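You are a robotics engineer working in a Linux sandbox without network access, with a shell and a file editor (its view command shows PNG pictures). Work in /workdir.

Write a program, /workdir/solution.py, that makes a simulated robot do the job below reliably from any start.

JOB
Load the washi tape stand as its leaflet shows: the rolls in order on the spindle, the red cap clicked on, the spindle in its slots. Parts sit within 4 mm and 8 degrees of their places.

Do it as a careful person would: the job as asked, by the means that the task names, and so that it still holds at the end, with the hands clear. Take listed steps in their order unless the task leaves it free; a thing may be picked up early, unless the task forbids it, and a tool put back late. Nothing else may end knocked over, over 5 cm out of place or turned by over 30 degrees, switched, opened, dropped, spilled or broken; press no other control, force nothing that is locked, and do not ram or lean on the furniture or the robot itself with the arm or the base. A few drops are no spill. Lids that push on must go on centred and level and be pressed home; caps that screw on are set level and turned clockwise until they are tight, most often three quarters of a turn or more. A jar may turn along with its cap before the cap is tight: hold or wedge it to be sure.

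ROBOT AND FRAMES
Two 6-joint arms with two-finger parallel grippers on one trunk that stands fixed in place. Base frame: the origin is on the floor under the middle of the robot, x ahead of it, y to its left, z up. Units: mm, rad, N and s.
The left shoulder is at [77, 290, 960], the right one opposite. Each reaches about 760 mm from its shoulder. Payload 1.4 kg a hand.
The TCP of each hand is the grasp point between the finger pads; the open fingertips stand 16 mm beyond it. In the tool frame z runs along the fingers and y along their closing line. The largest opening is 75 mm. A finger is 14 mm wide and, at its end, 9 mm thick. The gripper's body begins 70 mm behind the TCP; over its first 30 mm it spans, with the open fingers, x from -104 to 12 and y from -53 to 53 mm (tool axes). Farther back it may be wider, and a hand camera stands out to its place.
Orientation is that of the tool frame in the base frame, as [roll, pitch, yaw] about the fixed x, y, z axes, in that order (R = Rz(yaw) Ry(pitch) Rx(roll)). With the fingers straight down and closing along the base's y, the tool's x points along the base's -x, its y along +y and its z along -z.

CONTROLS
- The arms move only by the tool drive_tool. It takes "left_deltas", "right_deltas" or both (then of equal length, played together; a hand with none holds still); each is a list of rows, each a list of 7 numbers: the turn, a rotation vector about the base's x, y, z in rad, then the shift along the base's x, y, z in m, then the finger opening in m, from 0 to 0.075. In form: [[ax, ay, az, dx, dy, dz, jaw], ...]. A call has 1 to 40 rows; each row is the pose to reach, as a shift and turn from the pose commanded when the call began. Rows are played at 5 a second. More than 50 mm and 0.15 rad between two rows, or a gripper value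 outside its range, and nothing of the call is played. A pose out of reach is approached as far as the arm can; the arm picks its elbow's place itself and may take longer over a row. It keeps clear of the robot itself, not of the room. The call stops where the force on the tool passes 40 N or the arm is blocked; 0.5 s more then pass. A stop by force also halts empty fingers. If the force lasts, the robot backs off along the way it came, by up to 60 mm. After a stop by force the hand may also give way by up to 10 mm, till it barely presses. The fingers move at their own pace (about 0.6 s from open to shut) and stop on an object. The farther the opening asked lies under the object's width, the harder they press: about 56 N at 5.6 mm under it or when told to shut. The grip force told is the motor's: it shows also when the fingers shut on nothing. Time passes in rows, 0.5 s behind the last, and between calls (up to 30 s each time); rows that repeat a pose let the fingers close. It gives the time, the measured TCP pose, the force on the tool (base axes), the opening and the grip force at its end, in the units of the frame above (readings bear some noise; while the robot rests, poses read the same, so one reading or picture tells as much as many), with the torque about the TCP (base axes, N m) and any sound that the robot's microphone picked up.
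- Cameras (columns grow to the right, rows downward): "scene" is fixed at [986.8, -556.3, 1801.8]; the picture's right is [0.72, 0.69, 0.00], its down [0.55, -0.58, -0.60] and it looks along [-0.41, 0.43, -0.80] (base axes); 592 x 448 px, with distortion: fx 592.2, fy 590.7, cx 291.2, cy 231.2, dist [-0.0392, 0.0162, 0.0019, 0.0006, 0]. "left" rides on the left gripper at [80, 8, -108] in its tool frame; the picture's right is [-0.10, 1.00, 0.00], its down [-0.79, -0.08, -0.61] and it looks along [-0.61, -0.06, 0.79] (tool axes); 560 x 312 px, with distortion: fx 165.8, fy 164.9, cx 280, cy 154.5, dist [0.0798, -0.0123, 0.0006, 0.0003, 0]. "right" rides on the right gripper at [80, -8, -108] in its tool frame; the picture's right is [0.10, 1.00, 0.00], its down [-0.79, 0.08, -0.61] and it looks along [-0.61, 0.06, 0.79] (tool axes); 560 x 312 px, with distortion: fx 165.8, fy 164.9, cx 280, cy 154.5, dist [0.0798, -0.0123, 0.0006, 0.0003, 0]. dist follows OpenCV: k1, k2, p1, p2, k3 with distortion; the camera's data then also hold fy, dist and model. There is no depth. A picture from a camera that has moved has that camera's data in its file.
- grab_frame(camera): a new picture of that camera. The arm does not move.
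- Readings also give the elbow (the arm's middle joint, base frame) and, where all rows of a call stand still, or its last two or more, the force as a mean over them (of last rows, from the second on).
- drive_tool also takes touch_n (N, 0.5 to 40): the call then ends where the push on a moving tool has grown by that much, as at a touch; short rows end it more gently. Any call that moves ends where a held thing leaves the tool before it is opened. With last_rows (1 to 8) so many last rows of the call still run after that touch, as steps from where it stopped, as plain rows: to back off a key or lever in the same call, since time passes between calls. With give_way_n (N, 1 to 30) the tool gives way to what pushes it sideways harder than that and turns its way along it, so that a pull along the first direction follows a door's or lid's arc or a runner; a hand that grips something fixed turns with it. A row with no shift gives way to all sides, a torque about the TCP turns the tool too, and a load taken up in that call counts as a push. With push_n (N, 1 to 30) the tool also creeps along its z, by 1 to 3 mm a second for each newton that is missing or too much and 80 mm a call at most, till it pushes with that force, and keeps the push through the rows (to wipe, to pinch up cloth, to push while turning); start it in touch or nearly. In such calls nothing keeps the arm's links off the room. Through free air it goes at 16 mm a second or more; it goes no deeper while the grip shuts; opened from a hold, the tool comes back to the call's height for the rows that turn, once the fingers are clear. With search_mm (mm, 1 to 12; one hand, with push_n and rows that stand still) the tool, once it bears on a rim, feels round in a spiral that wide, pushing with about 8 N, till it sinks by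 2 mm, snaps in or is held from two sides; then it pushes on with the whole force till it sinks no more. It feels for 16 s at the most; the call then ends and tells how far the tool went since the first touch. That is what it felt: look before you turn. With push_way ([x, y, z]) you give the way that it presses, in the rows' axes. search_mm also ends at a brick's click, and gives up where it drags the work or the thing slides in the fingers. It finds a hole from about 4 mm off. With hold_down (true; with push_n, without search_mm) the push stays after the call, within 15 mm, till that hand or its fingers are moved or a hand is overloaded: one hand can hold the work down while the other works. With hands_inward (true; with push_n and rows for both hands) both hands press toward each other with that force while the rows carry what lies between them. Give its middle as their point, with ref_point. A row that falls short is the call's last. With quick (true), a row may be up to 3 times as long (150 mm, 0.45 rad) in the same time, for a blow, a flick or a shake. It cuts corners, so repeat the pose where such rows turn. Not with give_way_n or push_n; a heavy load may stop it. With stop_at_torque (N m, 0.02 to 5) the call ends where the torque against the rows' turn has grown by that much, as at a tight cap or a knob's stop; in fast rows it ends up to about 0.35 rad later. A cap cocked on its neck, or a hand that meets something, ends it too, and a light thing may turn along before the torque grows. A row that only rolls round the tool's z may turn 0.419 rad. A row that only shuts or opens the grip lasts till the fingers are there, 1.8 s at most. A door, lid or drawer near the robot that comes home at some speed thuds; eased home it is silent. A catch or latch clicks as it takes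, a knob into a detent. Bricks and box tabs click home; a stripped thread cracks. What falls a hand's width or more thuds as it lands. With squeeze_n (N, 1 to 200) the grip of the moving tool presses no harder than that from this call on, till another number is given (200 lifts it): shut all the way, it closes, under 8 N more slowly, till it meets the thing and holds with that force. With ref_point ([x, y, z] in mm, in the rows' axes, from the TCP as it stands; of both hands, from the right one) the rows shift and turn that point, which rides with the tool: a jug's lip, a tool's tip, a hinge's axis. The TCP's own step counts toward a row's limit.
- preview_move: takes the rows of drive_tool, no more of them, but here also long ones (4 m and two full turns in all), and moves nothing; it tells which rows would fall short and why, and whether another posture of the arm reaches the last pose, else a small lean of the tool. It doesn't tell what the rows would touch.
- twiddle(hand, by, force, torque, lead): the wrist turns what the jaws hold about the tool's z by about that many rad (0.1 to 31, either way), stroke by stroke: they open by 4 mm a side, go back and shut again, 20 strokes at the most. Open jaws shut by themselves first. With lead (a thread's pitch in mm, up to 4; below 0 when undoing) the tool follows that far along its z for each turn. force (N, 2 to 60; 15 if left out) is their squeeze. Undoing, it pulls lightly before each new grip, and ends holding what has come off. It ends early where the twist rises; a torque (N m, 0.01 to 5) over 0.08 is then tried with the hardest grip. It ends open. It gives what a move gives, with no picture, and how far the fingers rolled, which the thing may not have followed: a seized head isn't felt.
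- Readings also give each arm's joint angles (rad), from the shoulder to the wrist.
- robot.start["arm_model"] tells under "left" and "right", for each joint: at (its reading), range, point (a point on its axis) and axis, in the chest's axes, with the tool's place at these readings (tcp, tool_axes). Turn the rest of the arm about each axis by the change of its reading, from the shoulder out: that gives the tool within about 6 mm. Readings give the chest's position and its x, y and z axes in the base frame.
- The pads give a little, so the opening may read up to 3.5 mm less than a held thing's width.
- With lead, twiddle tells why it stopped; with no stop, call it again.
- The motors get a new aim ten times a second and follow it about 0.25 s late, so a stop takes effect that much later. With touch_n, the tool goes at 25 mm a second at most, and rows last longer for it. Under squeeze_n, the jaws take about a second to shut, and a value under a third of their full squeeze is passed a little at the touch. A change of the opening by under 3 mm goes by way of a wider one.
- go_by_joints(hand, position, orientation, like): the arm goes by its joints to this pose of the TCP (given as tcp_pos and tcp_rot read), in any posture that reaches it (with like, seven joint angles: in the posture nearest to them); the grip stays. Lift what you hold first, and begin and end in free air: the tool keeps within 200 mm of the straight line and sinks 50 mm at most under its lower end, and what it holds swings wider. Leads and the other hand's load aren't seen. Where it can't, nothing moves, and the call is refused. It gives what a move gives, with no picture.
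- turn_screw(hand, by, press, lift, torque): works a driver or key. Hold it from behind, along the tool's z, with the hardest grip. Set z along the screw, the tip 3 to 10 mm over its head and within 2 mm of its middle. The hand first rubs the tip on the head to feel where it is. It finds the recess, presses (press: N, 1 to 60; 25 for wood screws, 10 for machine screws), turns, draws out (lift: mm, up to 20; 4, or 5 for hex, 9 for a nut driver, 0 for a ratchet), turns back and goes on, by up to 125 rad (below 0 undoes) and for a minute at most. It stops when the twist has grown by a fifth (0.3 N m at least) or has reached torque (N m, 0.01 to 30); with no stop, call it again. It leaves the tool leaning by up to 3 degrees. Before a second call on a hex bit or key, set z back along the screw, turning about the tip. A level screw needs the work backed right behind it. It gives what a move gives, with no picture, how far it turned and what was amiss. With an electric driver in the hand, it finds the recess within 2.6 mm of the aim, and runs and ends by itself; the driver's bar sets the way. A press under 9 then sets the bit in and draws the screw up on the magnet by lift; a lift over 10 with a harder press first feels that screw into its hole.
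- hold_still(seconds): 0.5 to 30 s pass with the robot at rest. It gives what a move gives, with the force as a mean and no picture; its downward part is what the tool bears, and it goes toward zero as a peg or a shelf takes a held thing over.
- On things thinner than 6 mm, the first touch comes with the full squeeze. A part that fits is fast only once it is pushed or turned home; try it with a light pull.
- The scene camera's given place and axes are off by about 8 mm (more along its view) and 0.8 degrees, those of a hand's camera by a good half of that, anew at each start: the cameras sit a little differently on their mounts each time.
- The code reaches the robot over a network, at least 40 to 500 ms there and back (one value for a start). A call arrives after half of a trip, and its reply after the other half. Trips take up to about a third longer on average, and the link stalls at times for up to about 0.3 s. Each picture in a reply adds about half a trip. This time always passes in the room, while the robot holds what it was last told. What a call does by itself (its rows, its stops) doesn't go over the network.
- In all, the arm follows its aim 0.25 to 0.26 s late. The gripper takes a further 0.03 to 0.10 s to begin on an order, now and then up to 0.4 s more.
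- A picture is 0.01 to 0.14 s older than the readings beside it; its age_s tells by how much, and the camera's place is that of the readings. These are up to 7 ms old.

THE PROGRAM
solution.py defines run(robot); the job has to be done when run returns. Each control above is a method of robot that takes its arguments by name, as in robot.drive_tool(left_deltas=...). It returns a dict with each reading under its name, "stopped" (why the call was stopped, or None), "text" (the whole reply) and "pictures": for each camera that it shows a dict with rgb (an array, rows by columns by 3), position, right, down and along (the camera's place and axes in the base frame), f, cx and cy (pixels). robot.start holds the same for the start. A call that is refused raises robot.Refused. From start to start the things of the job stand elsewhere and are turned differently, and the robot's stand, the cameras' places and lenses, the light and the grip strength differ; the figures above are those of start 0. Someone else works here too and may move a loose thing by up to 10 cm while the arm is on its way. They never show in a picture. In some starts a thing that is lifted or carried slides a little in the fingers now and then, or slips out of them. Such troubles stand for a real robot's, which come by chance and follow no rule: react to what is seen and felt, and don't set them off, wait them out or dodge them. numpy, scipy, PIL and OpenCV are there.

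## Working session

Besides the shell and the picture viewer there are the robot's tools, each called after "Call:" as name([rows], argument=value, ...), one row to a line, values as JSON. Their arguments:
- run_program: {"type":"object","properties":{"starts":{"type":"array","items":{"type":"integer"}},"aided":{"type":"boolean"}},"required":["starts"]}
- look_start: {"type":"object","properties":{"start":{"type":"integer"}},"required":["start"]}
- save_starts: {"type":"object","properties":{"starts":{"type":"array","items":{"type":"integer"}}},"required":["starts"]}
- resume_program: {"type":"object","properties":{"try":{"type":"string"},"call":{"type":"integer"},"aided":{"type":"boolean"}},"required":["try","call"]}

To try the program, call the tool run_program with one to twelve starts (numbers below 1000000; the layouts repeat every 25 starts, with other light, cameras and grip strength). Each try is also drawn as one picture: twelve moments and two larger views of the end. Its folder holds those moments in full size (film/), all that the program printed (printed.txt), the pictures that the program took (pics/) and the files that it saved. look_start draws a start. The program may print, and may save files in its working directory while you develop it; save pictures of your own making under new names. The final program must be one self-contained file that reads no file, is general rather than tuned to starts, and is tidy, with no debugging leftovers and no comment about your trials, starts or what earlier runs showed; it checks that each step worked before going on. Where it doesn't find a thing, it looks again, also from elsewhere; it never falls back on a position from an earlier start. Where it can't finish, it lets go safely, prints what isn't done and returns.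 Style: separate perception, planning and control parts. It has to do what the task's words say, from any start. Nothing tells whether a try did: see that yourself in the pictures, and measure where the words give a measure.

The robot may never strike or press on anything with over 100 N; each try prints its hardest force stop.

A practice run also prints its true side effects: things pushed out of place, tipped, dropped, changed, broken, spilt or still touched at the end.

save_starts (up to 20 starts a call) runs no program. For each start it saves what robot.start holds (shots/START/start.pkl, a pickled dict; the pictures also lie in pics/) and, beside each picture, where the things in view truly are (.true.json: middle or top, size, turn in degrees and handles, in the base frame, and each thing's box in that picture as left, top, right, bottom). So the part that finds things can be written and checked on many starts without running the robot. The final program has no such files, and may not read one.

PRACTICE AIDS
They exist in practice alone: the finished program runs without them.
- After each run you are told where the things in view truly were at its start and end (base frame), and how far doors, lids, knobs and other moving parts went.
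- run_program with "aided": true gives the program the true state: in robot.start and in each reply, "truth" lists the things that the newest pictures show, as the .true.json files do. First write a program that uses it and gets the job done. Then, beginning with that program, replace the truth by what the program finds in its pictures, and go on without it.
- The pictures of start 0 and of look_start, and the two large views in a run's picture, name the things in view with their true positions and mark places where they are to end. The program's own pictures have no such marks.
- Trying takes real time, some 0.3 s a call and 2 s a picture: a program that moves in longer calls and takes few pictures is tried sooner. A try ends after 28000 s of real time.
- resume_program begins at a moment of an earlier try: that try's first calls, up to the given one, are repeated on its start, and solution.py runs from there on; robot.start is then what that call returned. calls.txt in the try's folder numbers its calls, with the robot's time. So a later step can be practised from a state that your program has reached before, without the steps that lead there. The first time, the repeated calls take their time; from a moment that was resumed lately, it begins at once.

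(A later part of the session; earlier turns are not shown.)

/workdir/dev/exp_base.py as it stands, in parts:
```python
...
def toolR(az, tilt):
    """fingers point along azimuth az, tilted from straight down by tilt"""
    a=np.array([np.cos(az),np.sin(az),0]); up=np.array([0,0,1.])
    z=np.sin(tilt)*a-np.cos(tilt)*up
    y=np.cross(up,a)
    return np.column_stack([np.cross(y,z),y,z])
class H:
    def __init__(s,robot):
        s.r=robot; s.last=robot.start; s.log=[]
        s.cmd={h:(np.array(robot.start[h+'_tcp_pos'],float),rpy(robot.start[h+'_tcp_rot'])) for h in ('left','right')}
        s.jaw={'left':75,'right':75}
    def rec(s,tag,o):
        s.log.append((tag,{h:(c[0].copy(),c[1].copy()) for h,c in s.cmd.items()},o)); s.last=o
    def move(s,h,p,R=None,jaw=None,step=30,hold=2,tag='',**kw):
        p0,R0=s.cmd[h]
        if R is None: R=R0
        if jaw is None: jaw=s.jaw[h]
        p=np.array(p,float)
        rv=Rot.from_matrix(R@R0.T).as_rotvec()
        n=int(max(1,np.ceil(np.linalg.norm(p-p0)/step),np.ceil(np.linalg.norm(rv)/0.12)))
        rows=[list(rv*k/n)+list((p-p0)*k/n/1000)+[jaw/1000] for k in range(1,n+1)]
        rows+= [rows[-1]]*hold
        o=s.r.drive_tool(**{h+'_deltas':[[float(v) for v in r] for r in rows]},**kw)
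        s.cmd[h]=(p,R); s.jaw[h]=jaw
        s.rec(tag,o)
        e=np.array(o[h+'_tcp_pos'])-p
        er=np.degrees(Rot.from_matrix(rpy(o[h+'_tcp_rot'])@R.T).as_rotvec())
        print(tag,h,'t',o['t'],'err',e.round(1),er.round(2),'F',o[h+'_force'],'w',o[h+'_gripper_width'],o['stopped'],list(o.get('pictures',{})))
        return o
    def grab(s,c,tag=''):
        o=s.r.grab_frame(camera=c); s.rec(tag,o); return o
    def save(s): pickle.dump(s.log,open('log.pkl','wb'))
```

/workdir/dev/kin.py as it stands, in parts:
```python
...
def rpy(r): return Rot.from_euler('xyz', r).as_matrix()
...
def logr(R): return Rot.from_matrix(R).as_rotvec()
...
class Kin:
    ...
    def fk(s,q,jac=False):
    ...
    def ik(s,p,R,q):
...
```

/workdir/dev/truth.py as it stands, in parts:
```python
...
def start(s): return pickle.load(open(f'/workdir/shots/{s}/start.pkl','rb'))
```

```bash
cd /workdir; sed -i "s/^        print(tag,h,'t'/        if tag not in ('',): s.out.append(' '.join(map(str,(tag,h,'t'/; s/list(o.get('pictures',{})))$/))))/; s/s.jaw={'left':75,'right':75}/s.jaw={'left':75,'right':75}; s.out=[]/" dev/exp_base.py
cat >> dev/exp_base.py <<'E'
    def jrows(s,h,K,qs,tag='',**kw):
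        p0,R0=s.cmd[h]; rows=[]
        for q in qs:
            p,R=K.fk(q); rows.append([float(v) for v in list(logr(R@R0.T))+list((p-p0)/1000)+[s.jaw[h]/1000]])
        o=s.r.drive_tool(**{h+'_deltas':rows},**kw); s.cmd[h]=(p,R); s.rec(tag,o)
        return K.ik(np.array(o[h+'_tcp_pos']),rpy(o[h+'_tcp_rot']),q)[0]
E
cat dev/kin.py dev/exp_base.py > solution.py; cat >> solution.py <<'E'
def run(robot):
    h=H(robot); d=np.radians
    K=Kin(robot.start,'right'); res=[]
    try:
        h.move('left',[280,170,900],toolR(d(-60),d(20)),tag='L')
        h.move('right',[390,-90,860],toolR(d(0),0),tag='R'); h.grab('right'); h.grab('left'); h.grab('scene')
        h.move('left',[370,40,880],toolR(d(-85),d(40)),tag='L'); h.grab('left')
        h.move('left',[340,100,900],toolR(d(-60),d(30)),tag='L')
        h.move('right',[380,-30,860],toolR(d(100),0),tag='R'); h.grab('right'); h.grab('left'); h.grab('scene')
        h.move('right',[380,-30,860],toolR(d(30),0),tag='R'); h.grab('right'); h.grab('left'); h.grab('scene')
        h.move('left',[250,380,980],toolR(d(10),0),tag='park')
        h.move('right',[420,-50,880],toolR(d(35),d(30)),jaw=75,tag='fine0')
        q0,_=K.ik(*h.cmd['right'],K.at)
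        F=np.array([6,22,21,17,10,10])*1e-3; rng=np.random.default_rng(0)
        sg=np.array([1,1,-1,1,1,1])
        for k in range(12):
            t=q0+rng.uniform(-.008,.008,6)
            q=h.jrows('right',K,[t-sg*(F+.025)]*2+[t+sg*(F-.025),t+sg*(F-.012),t+sg*F]); res.append(('back',t,q))
        for k in range(12):
            t=q0+rng.uniform(-.008,.008,6)
            q=h.jrows('right',K,[t+sg*F*a*(-1)**i for i,a in enumerate(np.linspace(3,0.6,14))]+[t]); res.append(('dither',t,q))
        for k in range(12):
            t=q0+rng.uniform(-.008,.008,6)
            q=h.jrows('right',K,[t+sg*F*a*(-1)**i for i,a in enumerate(np.linspace(2.2,0.8,8)) for _ in range(2)]+[t]); res.append(('dither2',t,q))
        for n in (1,2):
          for a in np.arange(1.0,3.01,.25):
            for s in (1,1,-1,-1):
                t=q.copy()
                q=h.jrows('right',K,[t]+[t+s*sg*F*a]*n+[t]); res.append(('pulse%d %.2f %d'%(n,a,s),t,q))
    finally:
        h.save(); pickle.dump(res,open('res.pkl','wb'))
E
```

```text
(no output)
```

Call:
run_program(starts=[0], aided=true)

```text
start 0: the program crashed; ended at 133 s after 55 calls; force stops 0; side effects: none; picture: runs/006_start0/film.png
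truly, at the start (base frame, mm): tape stand middle [509.0, -90.0, 761.0], turned 178.0 degrees; tape spindle middle [476.0, 54.0, 783.0], turned 178.0 degrees; yellow washi tape roll middle [597.0, 11.0, 737.0], turned -17.0 degrees; teal washi tape roll middle [689.0, -110.0, 742.0], turned 11.0 degrees; pink washi tape roll middle [342.0, 104.0, 737.0], turned -126.0 degrees; blue washi tape roll middle [374.0, -152.0, 740.0], turned 57.0 degrees; spindle cap middle [367.0, -20.0, 739.0], turned 53.0 degrees; tape stand leaflet middle [588.0, 284.0, 863.0], turned -11.0 degrees
truly, at the end (base frame, mm): tape stand middle [509.0, -90.0, 761.0], turned 178.0 degrees; tape spindle middle [476.0, 54.0, 783.0], turned 178.0 degrees; yellow washi tape roll middle [597.0, 11.0, 737.0], turned -17.0 degrees; teal washi tape roll middle [689.0, -110.0, 742.0], turned 11.0 degrees; pink washi tape roll middle [342.0, 104.0, 737.0], turned -126.0 degrees; blue washi tape roll middle [374.0, -152.0, 740.0], turned 57.0 degrees; spindle cap middle [367.0, -20.0, 739.0], turned 53.0 degrees; tape stand leaflet middle [588.0, 284.0, 863.0], turned -11.0 degrees; carousel knob middle [845.0, -145.0, 743.0], turned 0.0 degrees
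Traceback (most recent call last):
  File "solution.py", line 108, in run
    q=h.jrows('right',K,[t]+[t+s*sg*F*a]*n+[t]); res.append(('pulse%d %.2f %d'%(n,a,s),t,q))
  File "solution.py", line 78, in jrows
    o=s.r.drive_tool(**{h+'_deltas':rows},**kw); s.cmd[h]=(p,R); s.rec(tag,o)
Refused: row 1 steps farther than a row can; nothing moved
```

```bash
cd /workdir/dev; python3 -c "
from kin import *; from truth import *
import cv2
np.set_printoptions(suppress=True,linewidth=150)
st=start(0); K=Kin(st,'right'); R=pickle.load(open('../runs/006_start0/res.pkl','rb'))
for n in ['back','dither','dither2']:
    E=np.array([q-t for a,t,q in R if a==n])*1000; P=np.array([K.fk(q)[0]-K.fk(t)[0] for a,t,q in R if a==n])
    print(n,E.mean(0).round(1),E.std(0).round(1),P.mean(0).round(1),P.std(0).round(1))
for a,t,q in R[24:]: print(a,(1000*(q-t)).round(1))
L=pickle.load(open('../runs/006_start0/log.pkl','rb'))
ims=[p['rgb'][...,::-1] for tag,cmd,o in L for c,p in o.get('pictures',{}).items() if c=='left']
ims=[cv2.resize(cv2.flip((255*(i/255.)**.6).astype(np.uint8),-1),None,fx=1.6,fy=1.6,interpolation=cv2.INTER_CUBIC) for i in ims]
cv2.imwrite('z.png',np.vstack([np.hstack(ims[:2]),np.hstack(ims[2:4])]))
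"
```

```text
back [-33.2  -8.5  20.8 -11.5 -20.  142.4] [1.4 1.7 3.  3.2 3.  1.5] [ 0.3 -5.8 -1.7] [0.5 0.6 0.7]
dither [-33.7  -1.8  20.9  -8.2 -13.8 146.6] [1.7 1.8 2.3 2.  2.6 2.1] [-0.2 -7.3 -4.8] [0.5 0.6 0.7]
dither2 [-33.7  -6.7  22.9  -9.5 -15.  144.9] [1.4 2.3 2.8 2.6 2.  1.5] [-0.3 -7.2 -3.3] [0.6 0.6 0.7]
dither2 [-34.2  -5.7  26.8 -13.8 -17.6 143.1]
dither2 [-35.7  -9.2  26.8  -8.7 -17.  144.5]
dither2 [-33.5  -3.9  18.7  -7.3 -16.2 143.6]
dither2 [-31.6 -11.2  25.   -9.2 -15.1 143.6]
dither2 [-31.8  -4.1  18.3  -9.7 -11.1 145.4]
dither2 [-31.6  -6.9  25.6 -13.3 -11.9 148.6]
dither2 [-34.4  -6.4  23.2  -6.2 -15.  144.3]
dither2 [-33.5  -8.9  20.7  -4.9 -14.4 147. ]
dither2 [-35.5  -7.1  22.8 -10.  -14.8 145.2]
dither2 [-32.6  -6.1  22.6  -8.6 -13.3 145.1]
dither2 [-35.1  -7.4  23.4 -13.  -15.6 144.7]
dither2 [-34.8  -3.   20.8  -9.  -17.8 143.2]
```

View /workdir/dev/z.png

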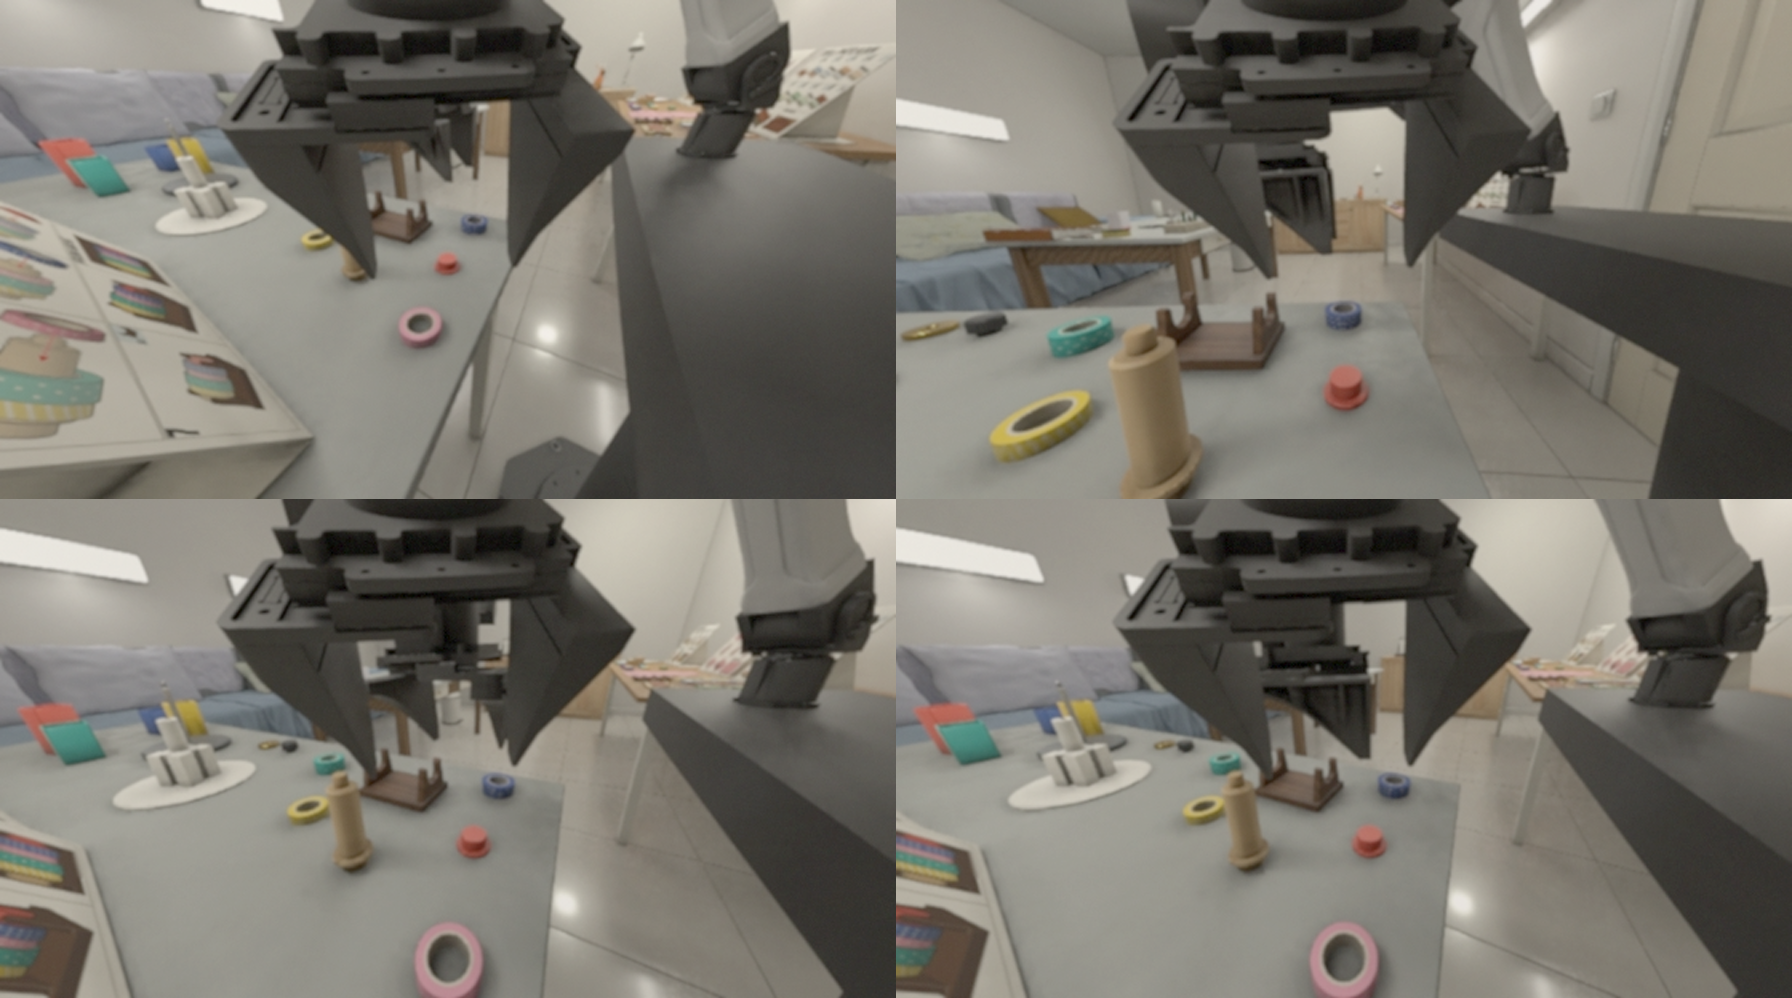

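```bash
cd /workdir/dev; python3 -c "
from kin import *; from truth import *
np.set_printoptions(suppress=True,linewidth=150)
L=pickle.load(open('../runs/006_start0/log.pkl','rb'))
base=set(start(0).keys())
for tag,cmd,o in L[:20]:
    if 'right_tcp_pos' not in o: continue
    for h in ['right']:
        print(tag,o['t'],(o[h+'_tcp_pos']-cmd[h][0]).round(1),np.degrees(logr(rpy(o[h+'_tcp_rot'])@cmd[h][1].T)).round(1),o[h+'_joint angles'],o['stopped'],{k:v for k,v in o.items() if k not in base and k!='truth' and 'mean' not in k})
"
```

```text
L 3.0 [0.1 0.  0. ] [ 0.  -0.1  0. ] [0.302, 0.407, 0.0, 1.44, 1.292, 1.56, 0.293] None {"left joints allow a turn about the tool's z of": [1.571, -2.793]}
R 5.0 [-6.3 -3.8  4.5] [0.1 0.7 0.4] [0.51, 0.653, 0.0, 1.419, 1.079, 1.564, 0.503] None {"right joints allow a turn about the tool's z of": [1.571, -2.618]}
L 7.5 [-6.  -3.6  4.6] [0.1 0.6 0.4] [0.51, 0.654, 0.0, 1.419, 1.079, 1.564, 0.503] None {"left joints allow a turn about the tool's z of": [1.222, -2.967]}
L 9.4 [-5.9 -3.5  4.6] [0.1 0.6 0.4] [0.51, 0.654, 0.0, 1.417, 1.079, 1.564, 0.503] None {"left joints allow a turn about the tool's z of": [1.571, -2.618]}
R 12.7 [ 2.2 -5.3  4.5] [  1.   -0.1 -11.9] [0.759, 0.733, 0.0, 1.281, 1.114, 1.562, -0.78] None {'right hand out of reach, approached as far as the arm can': 'row 14 (row 14: the arm would meet the other arm; short by 2.0 mm and 0.052 rad)', "right joints allow a turn about the tool's z of": [2.967, 0.0]}
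R 16.2 [ 1.1 -2.9  3.6] [ 0.7 -0.3 -9. ] [0.661, 0.791, 0.0, 1.185, 1.152, 1.566, 0.295] None {"right joints allow a turn about the tool's z of": [1.745, -1.222]}
park 19.8 [ 1.1 -3.   3.4] [ 0.6 -0.4 -9.1] [0.661, 0.791, 0.0, 1.187, 1.152, 1.567, 0.297] None {"left joints allow a turn about the tool's z of": [1.92, -2.443]}
fine0 21.7 [ 0.6 -5.8 -6.6] [ 3.   3.9 -9.4] [0.578, 0.414, 0.0, 1.789, 0.443, 1.564, 0.154] None {"right joints allow a turn about the tool's z of": [1.92, -2.269]}
 23.3 [ 0.1 -7.   1.1] [ 5.2  2.3 -7.8] [0.576, 0.387, 0.0, 1.808, 0.405, 1.55, 0.147] None {"right joints allow a turn about the tool's z of": [1.92, -2.269]}
 24.9 [ 0.7 -7.5  1.6] [ 4.8  2.  -8.1] [0.574, 0.393, 0.0, 1.817, 0.419, 1.555, 0.131] None {"right joints allow a turn about the tool's z of": [1.92, -2.269]}
```

```bash
cd /workdir
cat dev/kin.py dev/exp_base.py > solution.py; cat >> solution.py <<'E'
def run(robot):
    h=H(robot); d=np.radians
    K=Kin(robot.start,'right'); res=[]
    try:
        h.move('left',[330,150,950],toolR(d(-75),d(30)),tag='L')
        h.move('right',[370,-60,790],toolR(d(15),0),tag='R'); h.grab('right'); h.grab('left'); h.grab('scene')
        h.move('right',[370,-90,800],toolR(d(-40),0),tag='R'); h.grab('right'); h.grab('left'); h.grab('scene')
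        h.move('right',[370,-90,830],toolR(d(-75),0),tag='R'); h.grab('right'); h.grab('left'); h.grab('scene')
        h.move('right',[370,-90,830],toolR(d(15),0),tag='R');
        h.move('right',[370,-90,830],toolR(d(105),0),tag='R'); h.grab('right'); h.grab('left'); h.grab('scene')
        h.move('left',[250,380,980],toolR(d(10),0),tag='park')
        h.move('right',[420,-50,880],toolR(d(35),d(30)),jaw=75,tag='fine0')
        q0,_=K.ik(*h.cmd['right'],K.at)
        F=np.array([6,22,21,17,10,10])*1e-3; rng=np.random.default_rng(0)
        sg=np.array([1,1,-1,1,1,1])
        t=q0
        for k in range(8):
            q=h.jrows('right',K,[t-sg*(F+.025)]*2+[t+sg*(F-.025),t+sg*(F-.012),t+sg*F]); res.append(('same',t,q))
        for k in range(12):
            t=q0+rng.uniform(-.008,.008,6)
            q=h.jrows('right',K,[t-sg*(F+.025)]*2+[t+sg*(F-.025),t+sg*(F-.012),t+sg*F,t+sg*F,t]); res.append(('back',t,q))
        for n in (1,2):
          for a in np.arange(1.25,2.8,.25):
            for s in (1,1,-1,-1):
                t=q.copy()
                q=h.jrows('right',K,[t]+[t+s*sg*F*a]*n+[t]); res.append(('pulse%d %.2f %d'%(n,a,s),t,q))
        h.move('right',[420,-20,860],toolR(d(35),d(20)),jaw=0,tag='pre')
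        h.move('right',[410,0,790],tag='pre')
        p=h.cmd['right'][0]
        o=h.move('right',p+[0,0,-70],step=4,hold=0,tag='touch',touch_n=4); print(o['text'])
        h.move('right',h.cmd['right'][0],tag='stay')
        h.move('right',h.cmd['right'][0]+[0,0,50],tag='up')
        h.move('right',h.cmd['right'][0]+[0,0,-20],tag='down')
    finally:
        h.save(); pickle.dump(res,open('res.pkl','wb'))
E
```

```text
(no output)
```

Call:
run_program(starts=[25], aided=true)

```text
start 25: the program ran to its end; ended at 147 s after 102 calls; force stops 0; side effects: none; picture: runs/007_start25/film.png
truly, at the start (base frame, mm): tape stand middle [509.0, -90.0, 761.0], turned 178.0 degrees; tape spindle middle [476.0, 54.0, 783.0], turned 178.0 degrees; yellow washi tape roll middle [597.0, 11.0, 737.0], turned -17.0 degrees; teal washi tape roll middle [689.0, -110.0, 742.0], turned 11.0 degrees; pink washi tape roll middle [342.0, 104.0, 737.0], turned -126.0 degrees; blue washi tape roll middle [374.0, -152.0, 740.0], turned 57.0 degrees; spindle cap middle [367.0, -20.0, 739.0], turned 53.0 degrees; tape stand leaflet middle [588.0, 284.0, 863.0], turned -11.0 degrees
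truly, at the end (base frame, mm): tape stand middle [509.0, -90.0, 761.0], turned 178.0 degrees; tape spindle middle [476.0, 54.0, 783.0], turned 178.0 degrees; yellow washi tape roll middle [597.0, 11.0, 737.0], turned -17.0 degrees; teal washi tape roll middle [689.0, -110.0, 742.0], turned 11.0 degrees; pink washi tape roll middle [342.0, 104.0, 737.0], turned -126.0 degrees; blue washi tape roll middle [374.0, -153.0, 740.0], turned 57.0 degrees; spindle cap middle [367.0, -20.0, 739.0], turned 53.0 degrees; tape stand leaflet middle [588.0, 284.0, 863.0], turned -11.0 degrees; carousel turntable middle [865.0, 15.0, 786.0], turned 20.0 degrees; carousel knob middle [845.0, -145.0, 743.0], turned 0.0 degrees
t: 143.1
left_tcp_pos: [251.5, 380.0, 980.5]
left_tcp_rot: [-3.135, 0.014, -2.976]
left_force: [0.3, 0.2, 0.3]
left_moment: [-0.02, -0.02, -0.01]
left_gripper_width: 75.0
left_gripper_force: 0.1
left_joint angles: [-0.361, -0.093, 0.0, 1.909, 1.312, 1.562, -0.194]
left_elbow: [55.4, 297.6, 1222.4]
right_tcp_pos: [426.8, 13.6, 753.4]
right_tcp_rot: [3.129, 0.431, -2.529]
right_force: [1.3, 1.0, 0.4]
right_moment: [0.07, -0.13, -0.02]
right_gripper_width: 0.0
right_gripper_force: 41.0
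right_joint angles: [0.709, 0.84, 0.0, 1.59, 0.283, 1.599, 0.087]
right_elbow: [224.0, -160.9, 1136.7]
right joints allow a turn about the tool's z of: [1.92, -2.094]
chest position: [0.1, 0.1, 959.9]
chest axes: [[1.0, 0.0, 0.0], [0.0, 1.0, 0.0], [0.0, 0.0, 1.0]]
stopped in row 18 (right hand): the force on the tool changed by as much as was asked; the commanded pose now lies on the row's line, as far along as the tool got
```

```bash
cd /workdir/dev; python3 -c "
from kin import *; from truth import *
import cv2
np.set_printoptions(suppress=True,linewidth=150)
st=start(25); K=Kin(st,'right'); R=pickle.load(open('../runs/007_start25/res.pkl','rb'))
for n in ['same','back']:
    E=np.array([q-t for a,t,q in R if a==n])*1000; P=np.array([K.fk(q)[0]-K.fk(t)[0] for a,t,q in R if a==n])
    print(n,E.mean(0).round(1),E.std(0).round(1),P.mean(0).round(1),P.std(0).round(1))
for i in range(20,len(R),4): print(R[i][0],*[(1000*(q-t)).round(0).astype(int) for a,t,q in R[i:i+4]])
L=pickle.load(open('../runs/007_start25/log.pkl','rb'))
base=set(start(0).keys())
for tag,cmd,o in L[:19]+L[-6:]:
    if 'right_tcp_pos' not in o: continue
    for h in ['right']:
        print(tag,o['t'],o[h+'_tcp_pos'],(o[h+'_tcp_pos']-cmd[h][0]).round(1),np.degrees(logr(rpy(o[h+'_tcp_rot'])@cmd[h][1].T)).round(1),o[h+'_force'],{k:v for k,v in o.items() if k not in base and k!='truth' and 'mean' not in k and 'allow' not in k})
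ims=[p['rgb'][...,::-1] for tag,cmd,o in L for c,p in o.get('pictures',{}).items() if c=='scene']
ims=[cv2.resize((255*(i[:260,:330]/255.)**.55).astype(np.uint8),None,fx=2.4,fy=2.4,interpolation=cv2.INTER_CUBIC) for i in ims]
cv2.imwrite('z.png',np.vstack([np.hstack(ims[:2]),np.hstack(ims[2:4])]))
"
```

```text
same [ 0.3  2.2  1.5 -1.4 -4.3 -3.3] [0.7 2.3 4.5 3.4 2.5 1.5] [-0.7  0.4 -1.3] [0.4 0.5 0.3]
back [-0.5  1.   3.9 -1.8 -3.6 -2.5] [0.9 1.6 2.6 2.3 1.5 1.6] [-0.9 -0.3 -1.5] [0.4 0.3 0.4]
pulse1 1.25 1 [0 0 0 0 0 0] [ 0  0 -1  0  0  0] [-1 -2  3 -2  1  1] [ 0  0  3 -1  0  0]
pulse1 1.50 1 [ 1  1 -2  3  0 -1] [0 0 0 0 1 2] [-1 -1  5 -2  0 -1] [ 0  1  7 -2  0  0]
pulse1 1.75 1 [ 2  3 -2  3  3  2] [0 1 1 0 1 2] [ 0  0  9 -4  0  0] [-1  0 10 -5 -2 -1]
pulse1 2.00 1 [1 4 1 1 3 2] [ 1  6 -4  5  2  1] [-1 -1  9 -7 -2  0] [-1  0  9 -4 -2 -1]
pulse1 2.25 1 [ 0  9 -9  8  3  1] [ 0  7 -4  6  3  2] [ 0 -3 17 -9 -3 -2] [ 0 -3 17 -9 -2  0]
pulse1 2.50 1 [ 3 11 -9  8  5  6] [  1  16 -15  10   1   1] [  1  -6  21 -11  -2  -1] [ 0 -3 17 -8 -3 -3]
pulse1 2.75 1 [  2  17 -14   8   4   4] [  2  15 -13  11   2   2] [  0 -10  27 -14  -3  -5] [ -2 -10  28 -16  -6  -4]
pulse2 1.25 1 [ 0  7 -4  5  0 -1] [2 0 0 0 1 2] [-1 -1 13 -6  0  0] [-1 -1 17 -9 -1  0]
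pulse2 1.50 1 [  1  12 -10   9   2   3] [ 0 12 -8  6  0  0] [ 0 -1 17 -9 -1  0] [ 0 -1 15 -5  0  0]
pulse2 1.75 1 [  1  16 -17  13   2   3] [  1  14 -11   9   2   6] [ -1  -7  23 -12  -3  -2] [  0 -10  22 -12  -2  -2]
pulse2 2.00 1 [  2  21 -19  14   3   4] [  2  20 -18  13   2   5] [ -1 -12  25 -15  -4  -5] [ -1 -15  23 -14  -1  -6]
pulse2 2.25 1 [  2  25 -14  16   5   9] [  7  22 -19  15  12  12] [  0 -19  28 -17  -6  -5] [ -1 -19  20 -17  -5  -8]
pulse2 2.50 1 [  5  29 -16  15  10  10] [  5  24 -17   7  12  10] [  0 -24  27 -20  -4  -5] [ -2 -23  25 -17  -6 -10]
pulse2 2.75 1 [  6  29 -18  13  13  11] [  6  15 -20  19  16  11] [ -4 -23  24 -20  -8  -8] [  0 -19  17 -15  -5  -8]
L 3.4 [358.4, -162.6, 953.4] [0.1 0.  0. ] [0. 0. 0.] [-0.1, 0.1, 0.2] {}
R 5.8 [365.2, -62.3, 794.5] [-4.8 -2.3  4.5] [ 0.2  0.6 -0.8] [-3.3, -2.9, 0.5] {}
R 8.7 [365.9, -88.9, 793.4] [-4.1  1.1 -6.6] [-0.2  1.3  1. ] [2.7, 1.3, -0.5] {}
R 11.3 [371.5, -85.9, 824.9] [ 1.5  4.1 -5.1] [ 0.4 -0.1  0.9] [3.5, 1.4, -0.7] {}
R 15.4 [369.8, -91.4, 833.5] [-0.2 -1.4  3.5] [ 0.6 -0.3 -1.1] [-4.2, -2.9, -0.3] {}
R 19.3 [369.2, -91.9, 823.1] [-0.8 -1.9 -6.9] [-0.6  1.3 -0.8] [2.5, 1.6, -0.9] {}
park 23.2 [369.1, -91.8, 823.1] [-0.9 -1.8 -6.9] [-0.5  1.3 -0.6] [3.5, 3.1, -0.7] {}
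pre 137.3 [421.9, -21.9, 863.6] [ 1.9 -1.9  3.6] [ 0.1 -0.9  0. ] [-3.5, -2.2, -0.9] {}
pre 138.9 [412.5, 1.4, 799.1] [2.5 1.4 9.1] [ 0.6 -0.4  0.4] [0.8, 0.8, 1.6] {}
touch 143.1 [426.8, 13.6, 753.4] [16.8 13.6 33.4] [ 3.2 -3.5  0.4] [1.3, 1.0, 0.4] {'stopped in row 18 (right hand)': "the force on the tool changed by as much as was asked; the commanded pose now lies on the row's line, as far along as the tool got"}
stay 144.2 [426.8, 13.6, 753.6] [16.8 13.6 33.6] [ 3.2 -3.5  0.4] [0.8, 0.6, 0.1] {}
up 145.8 [418.3, 6.4, 789.8] [ 8.3  6.4 19.8] [ 1.6 -1.5  0.4] [-1.0, -0.2, -0.8] {}
down 147.0 [424.0, 11.2, 790.4] [14.  11.2 40.4] [ 2.7 -2.9  0.4] [0.4, 0.4, 1.1] {}
```

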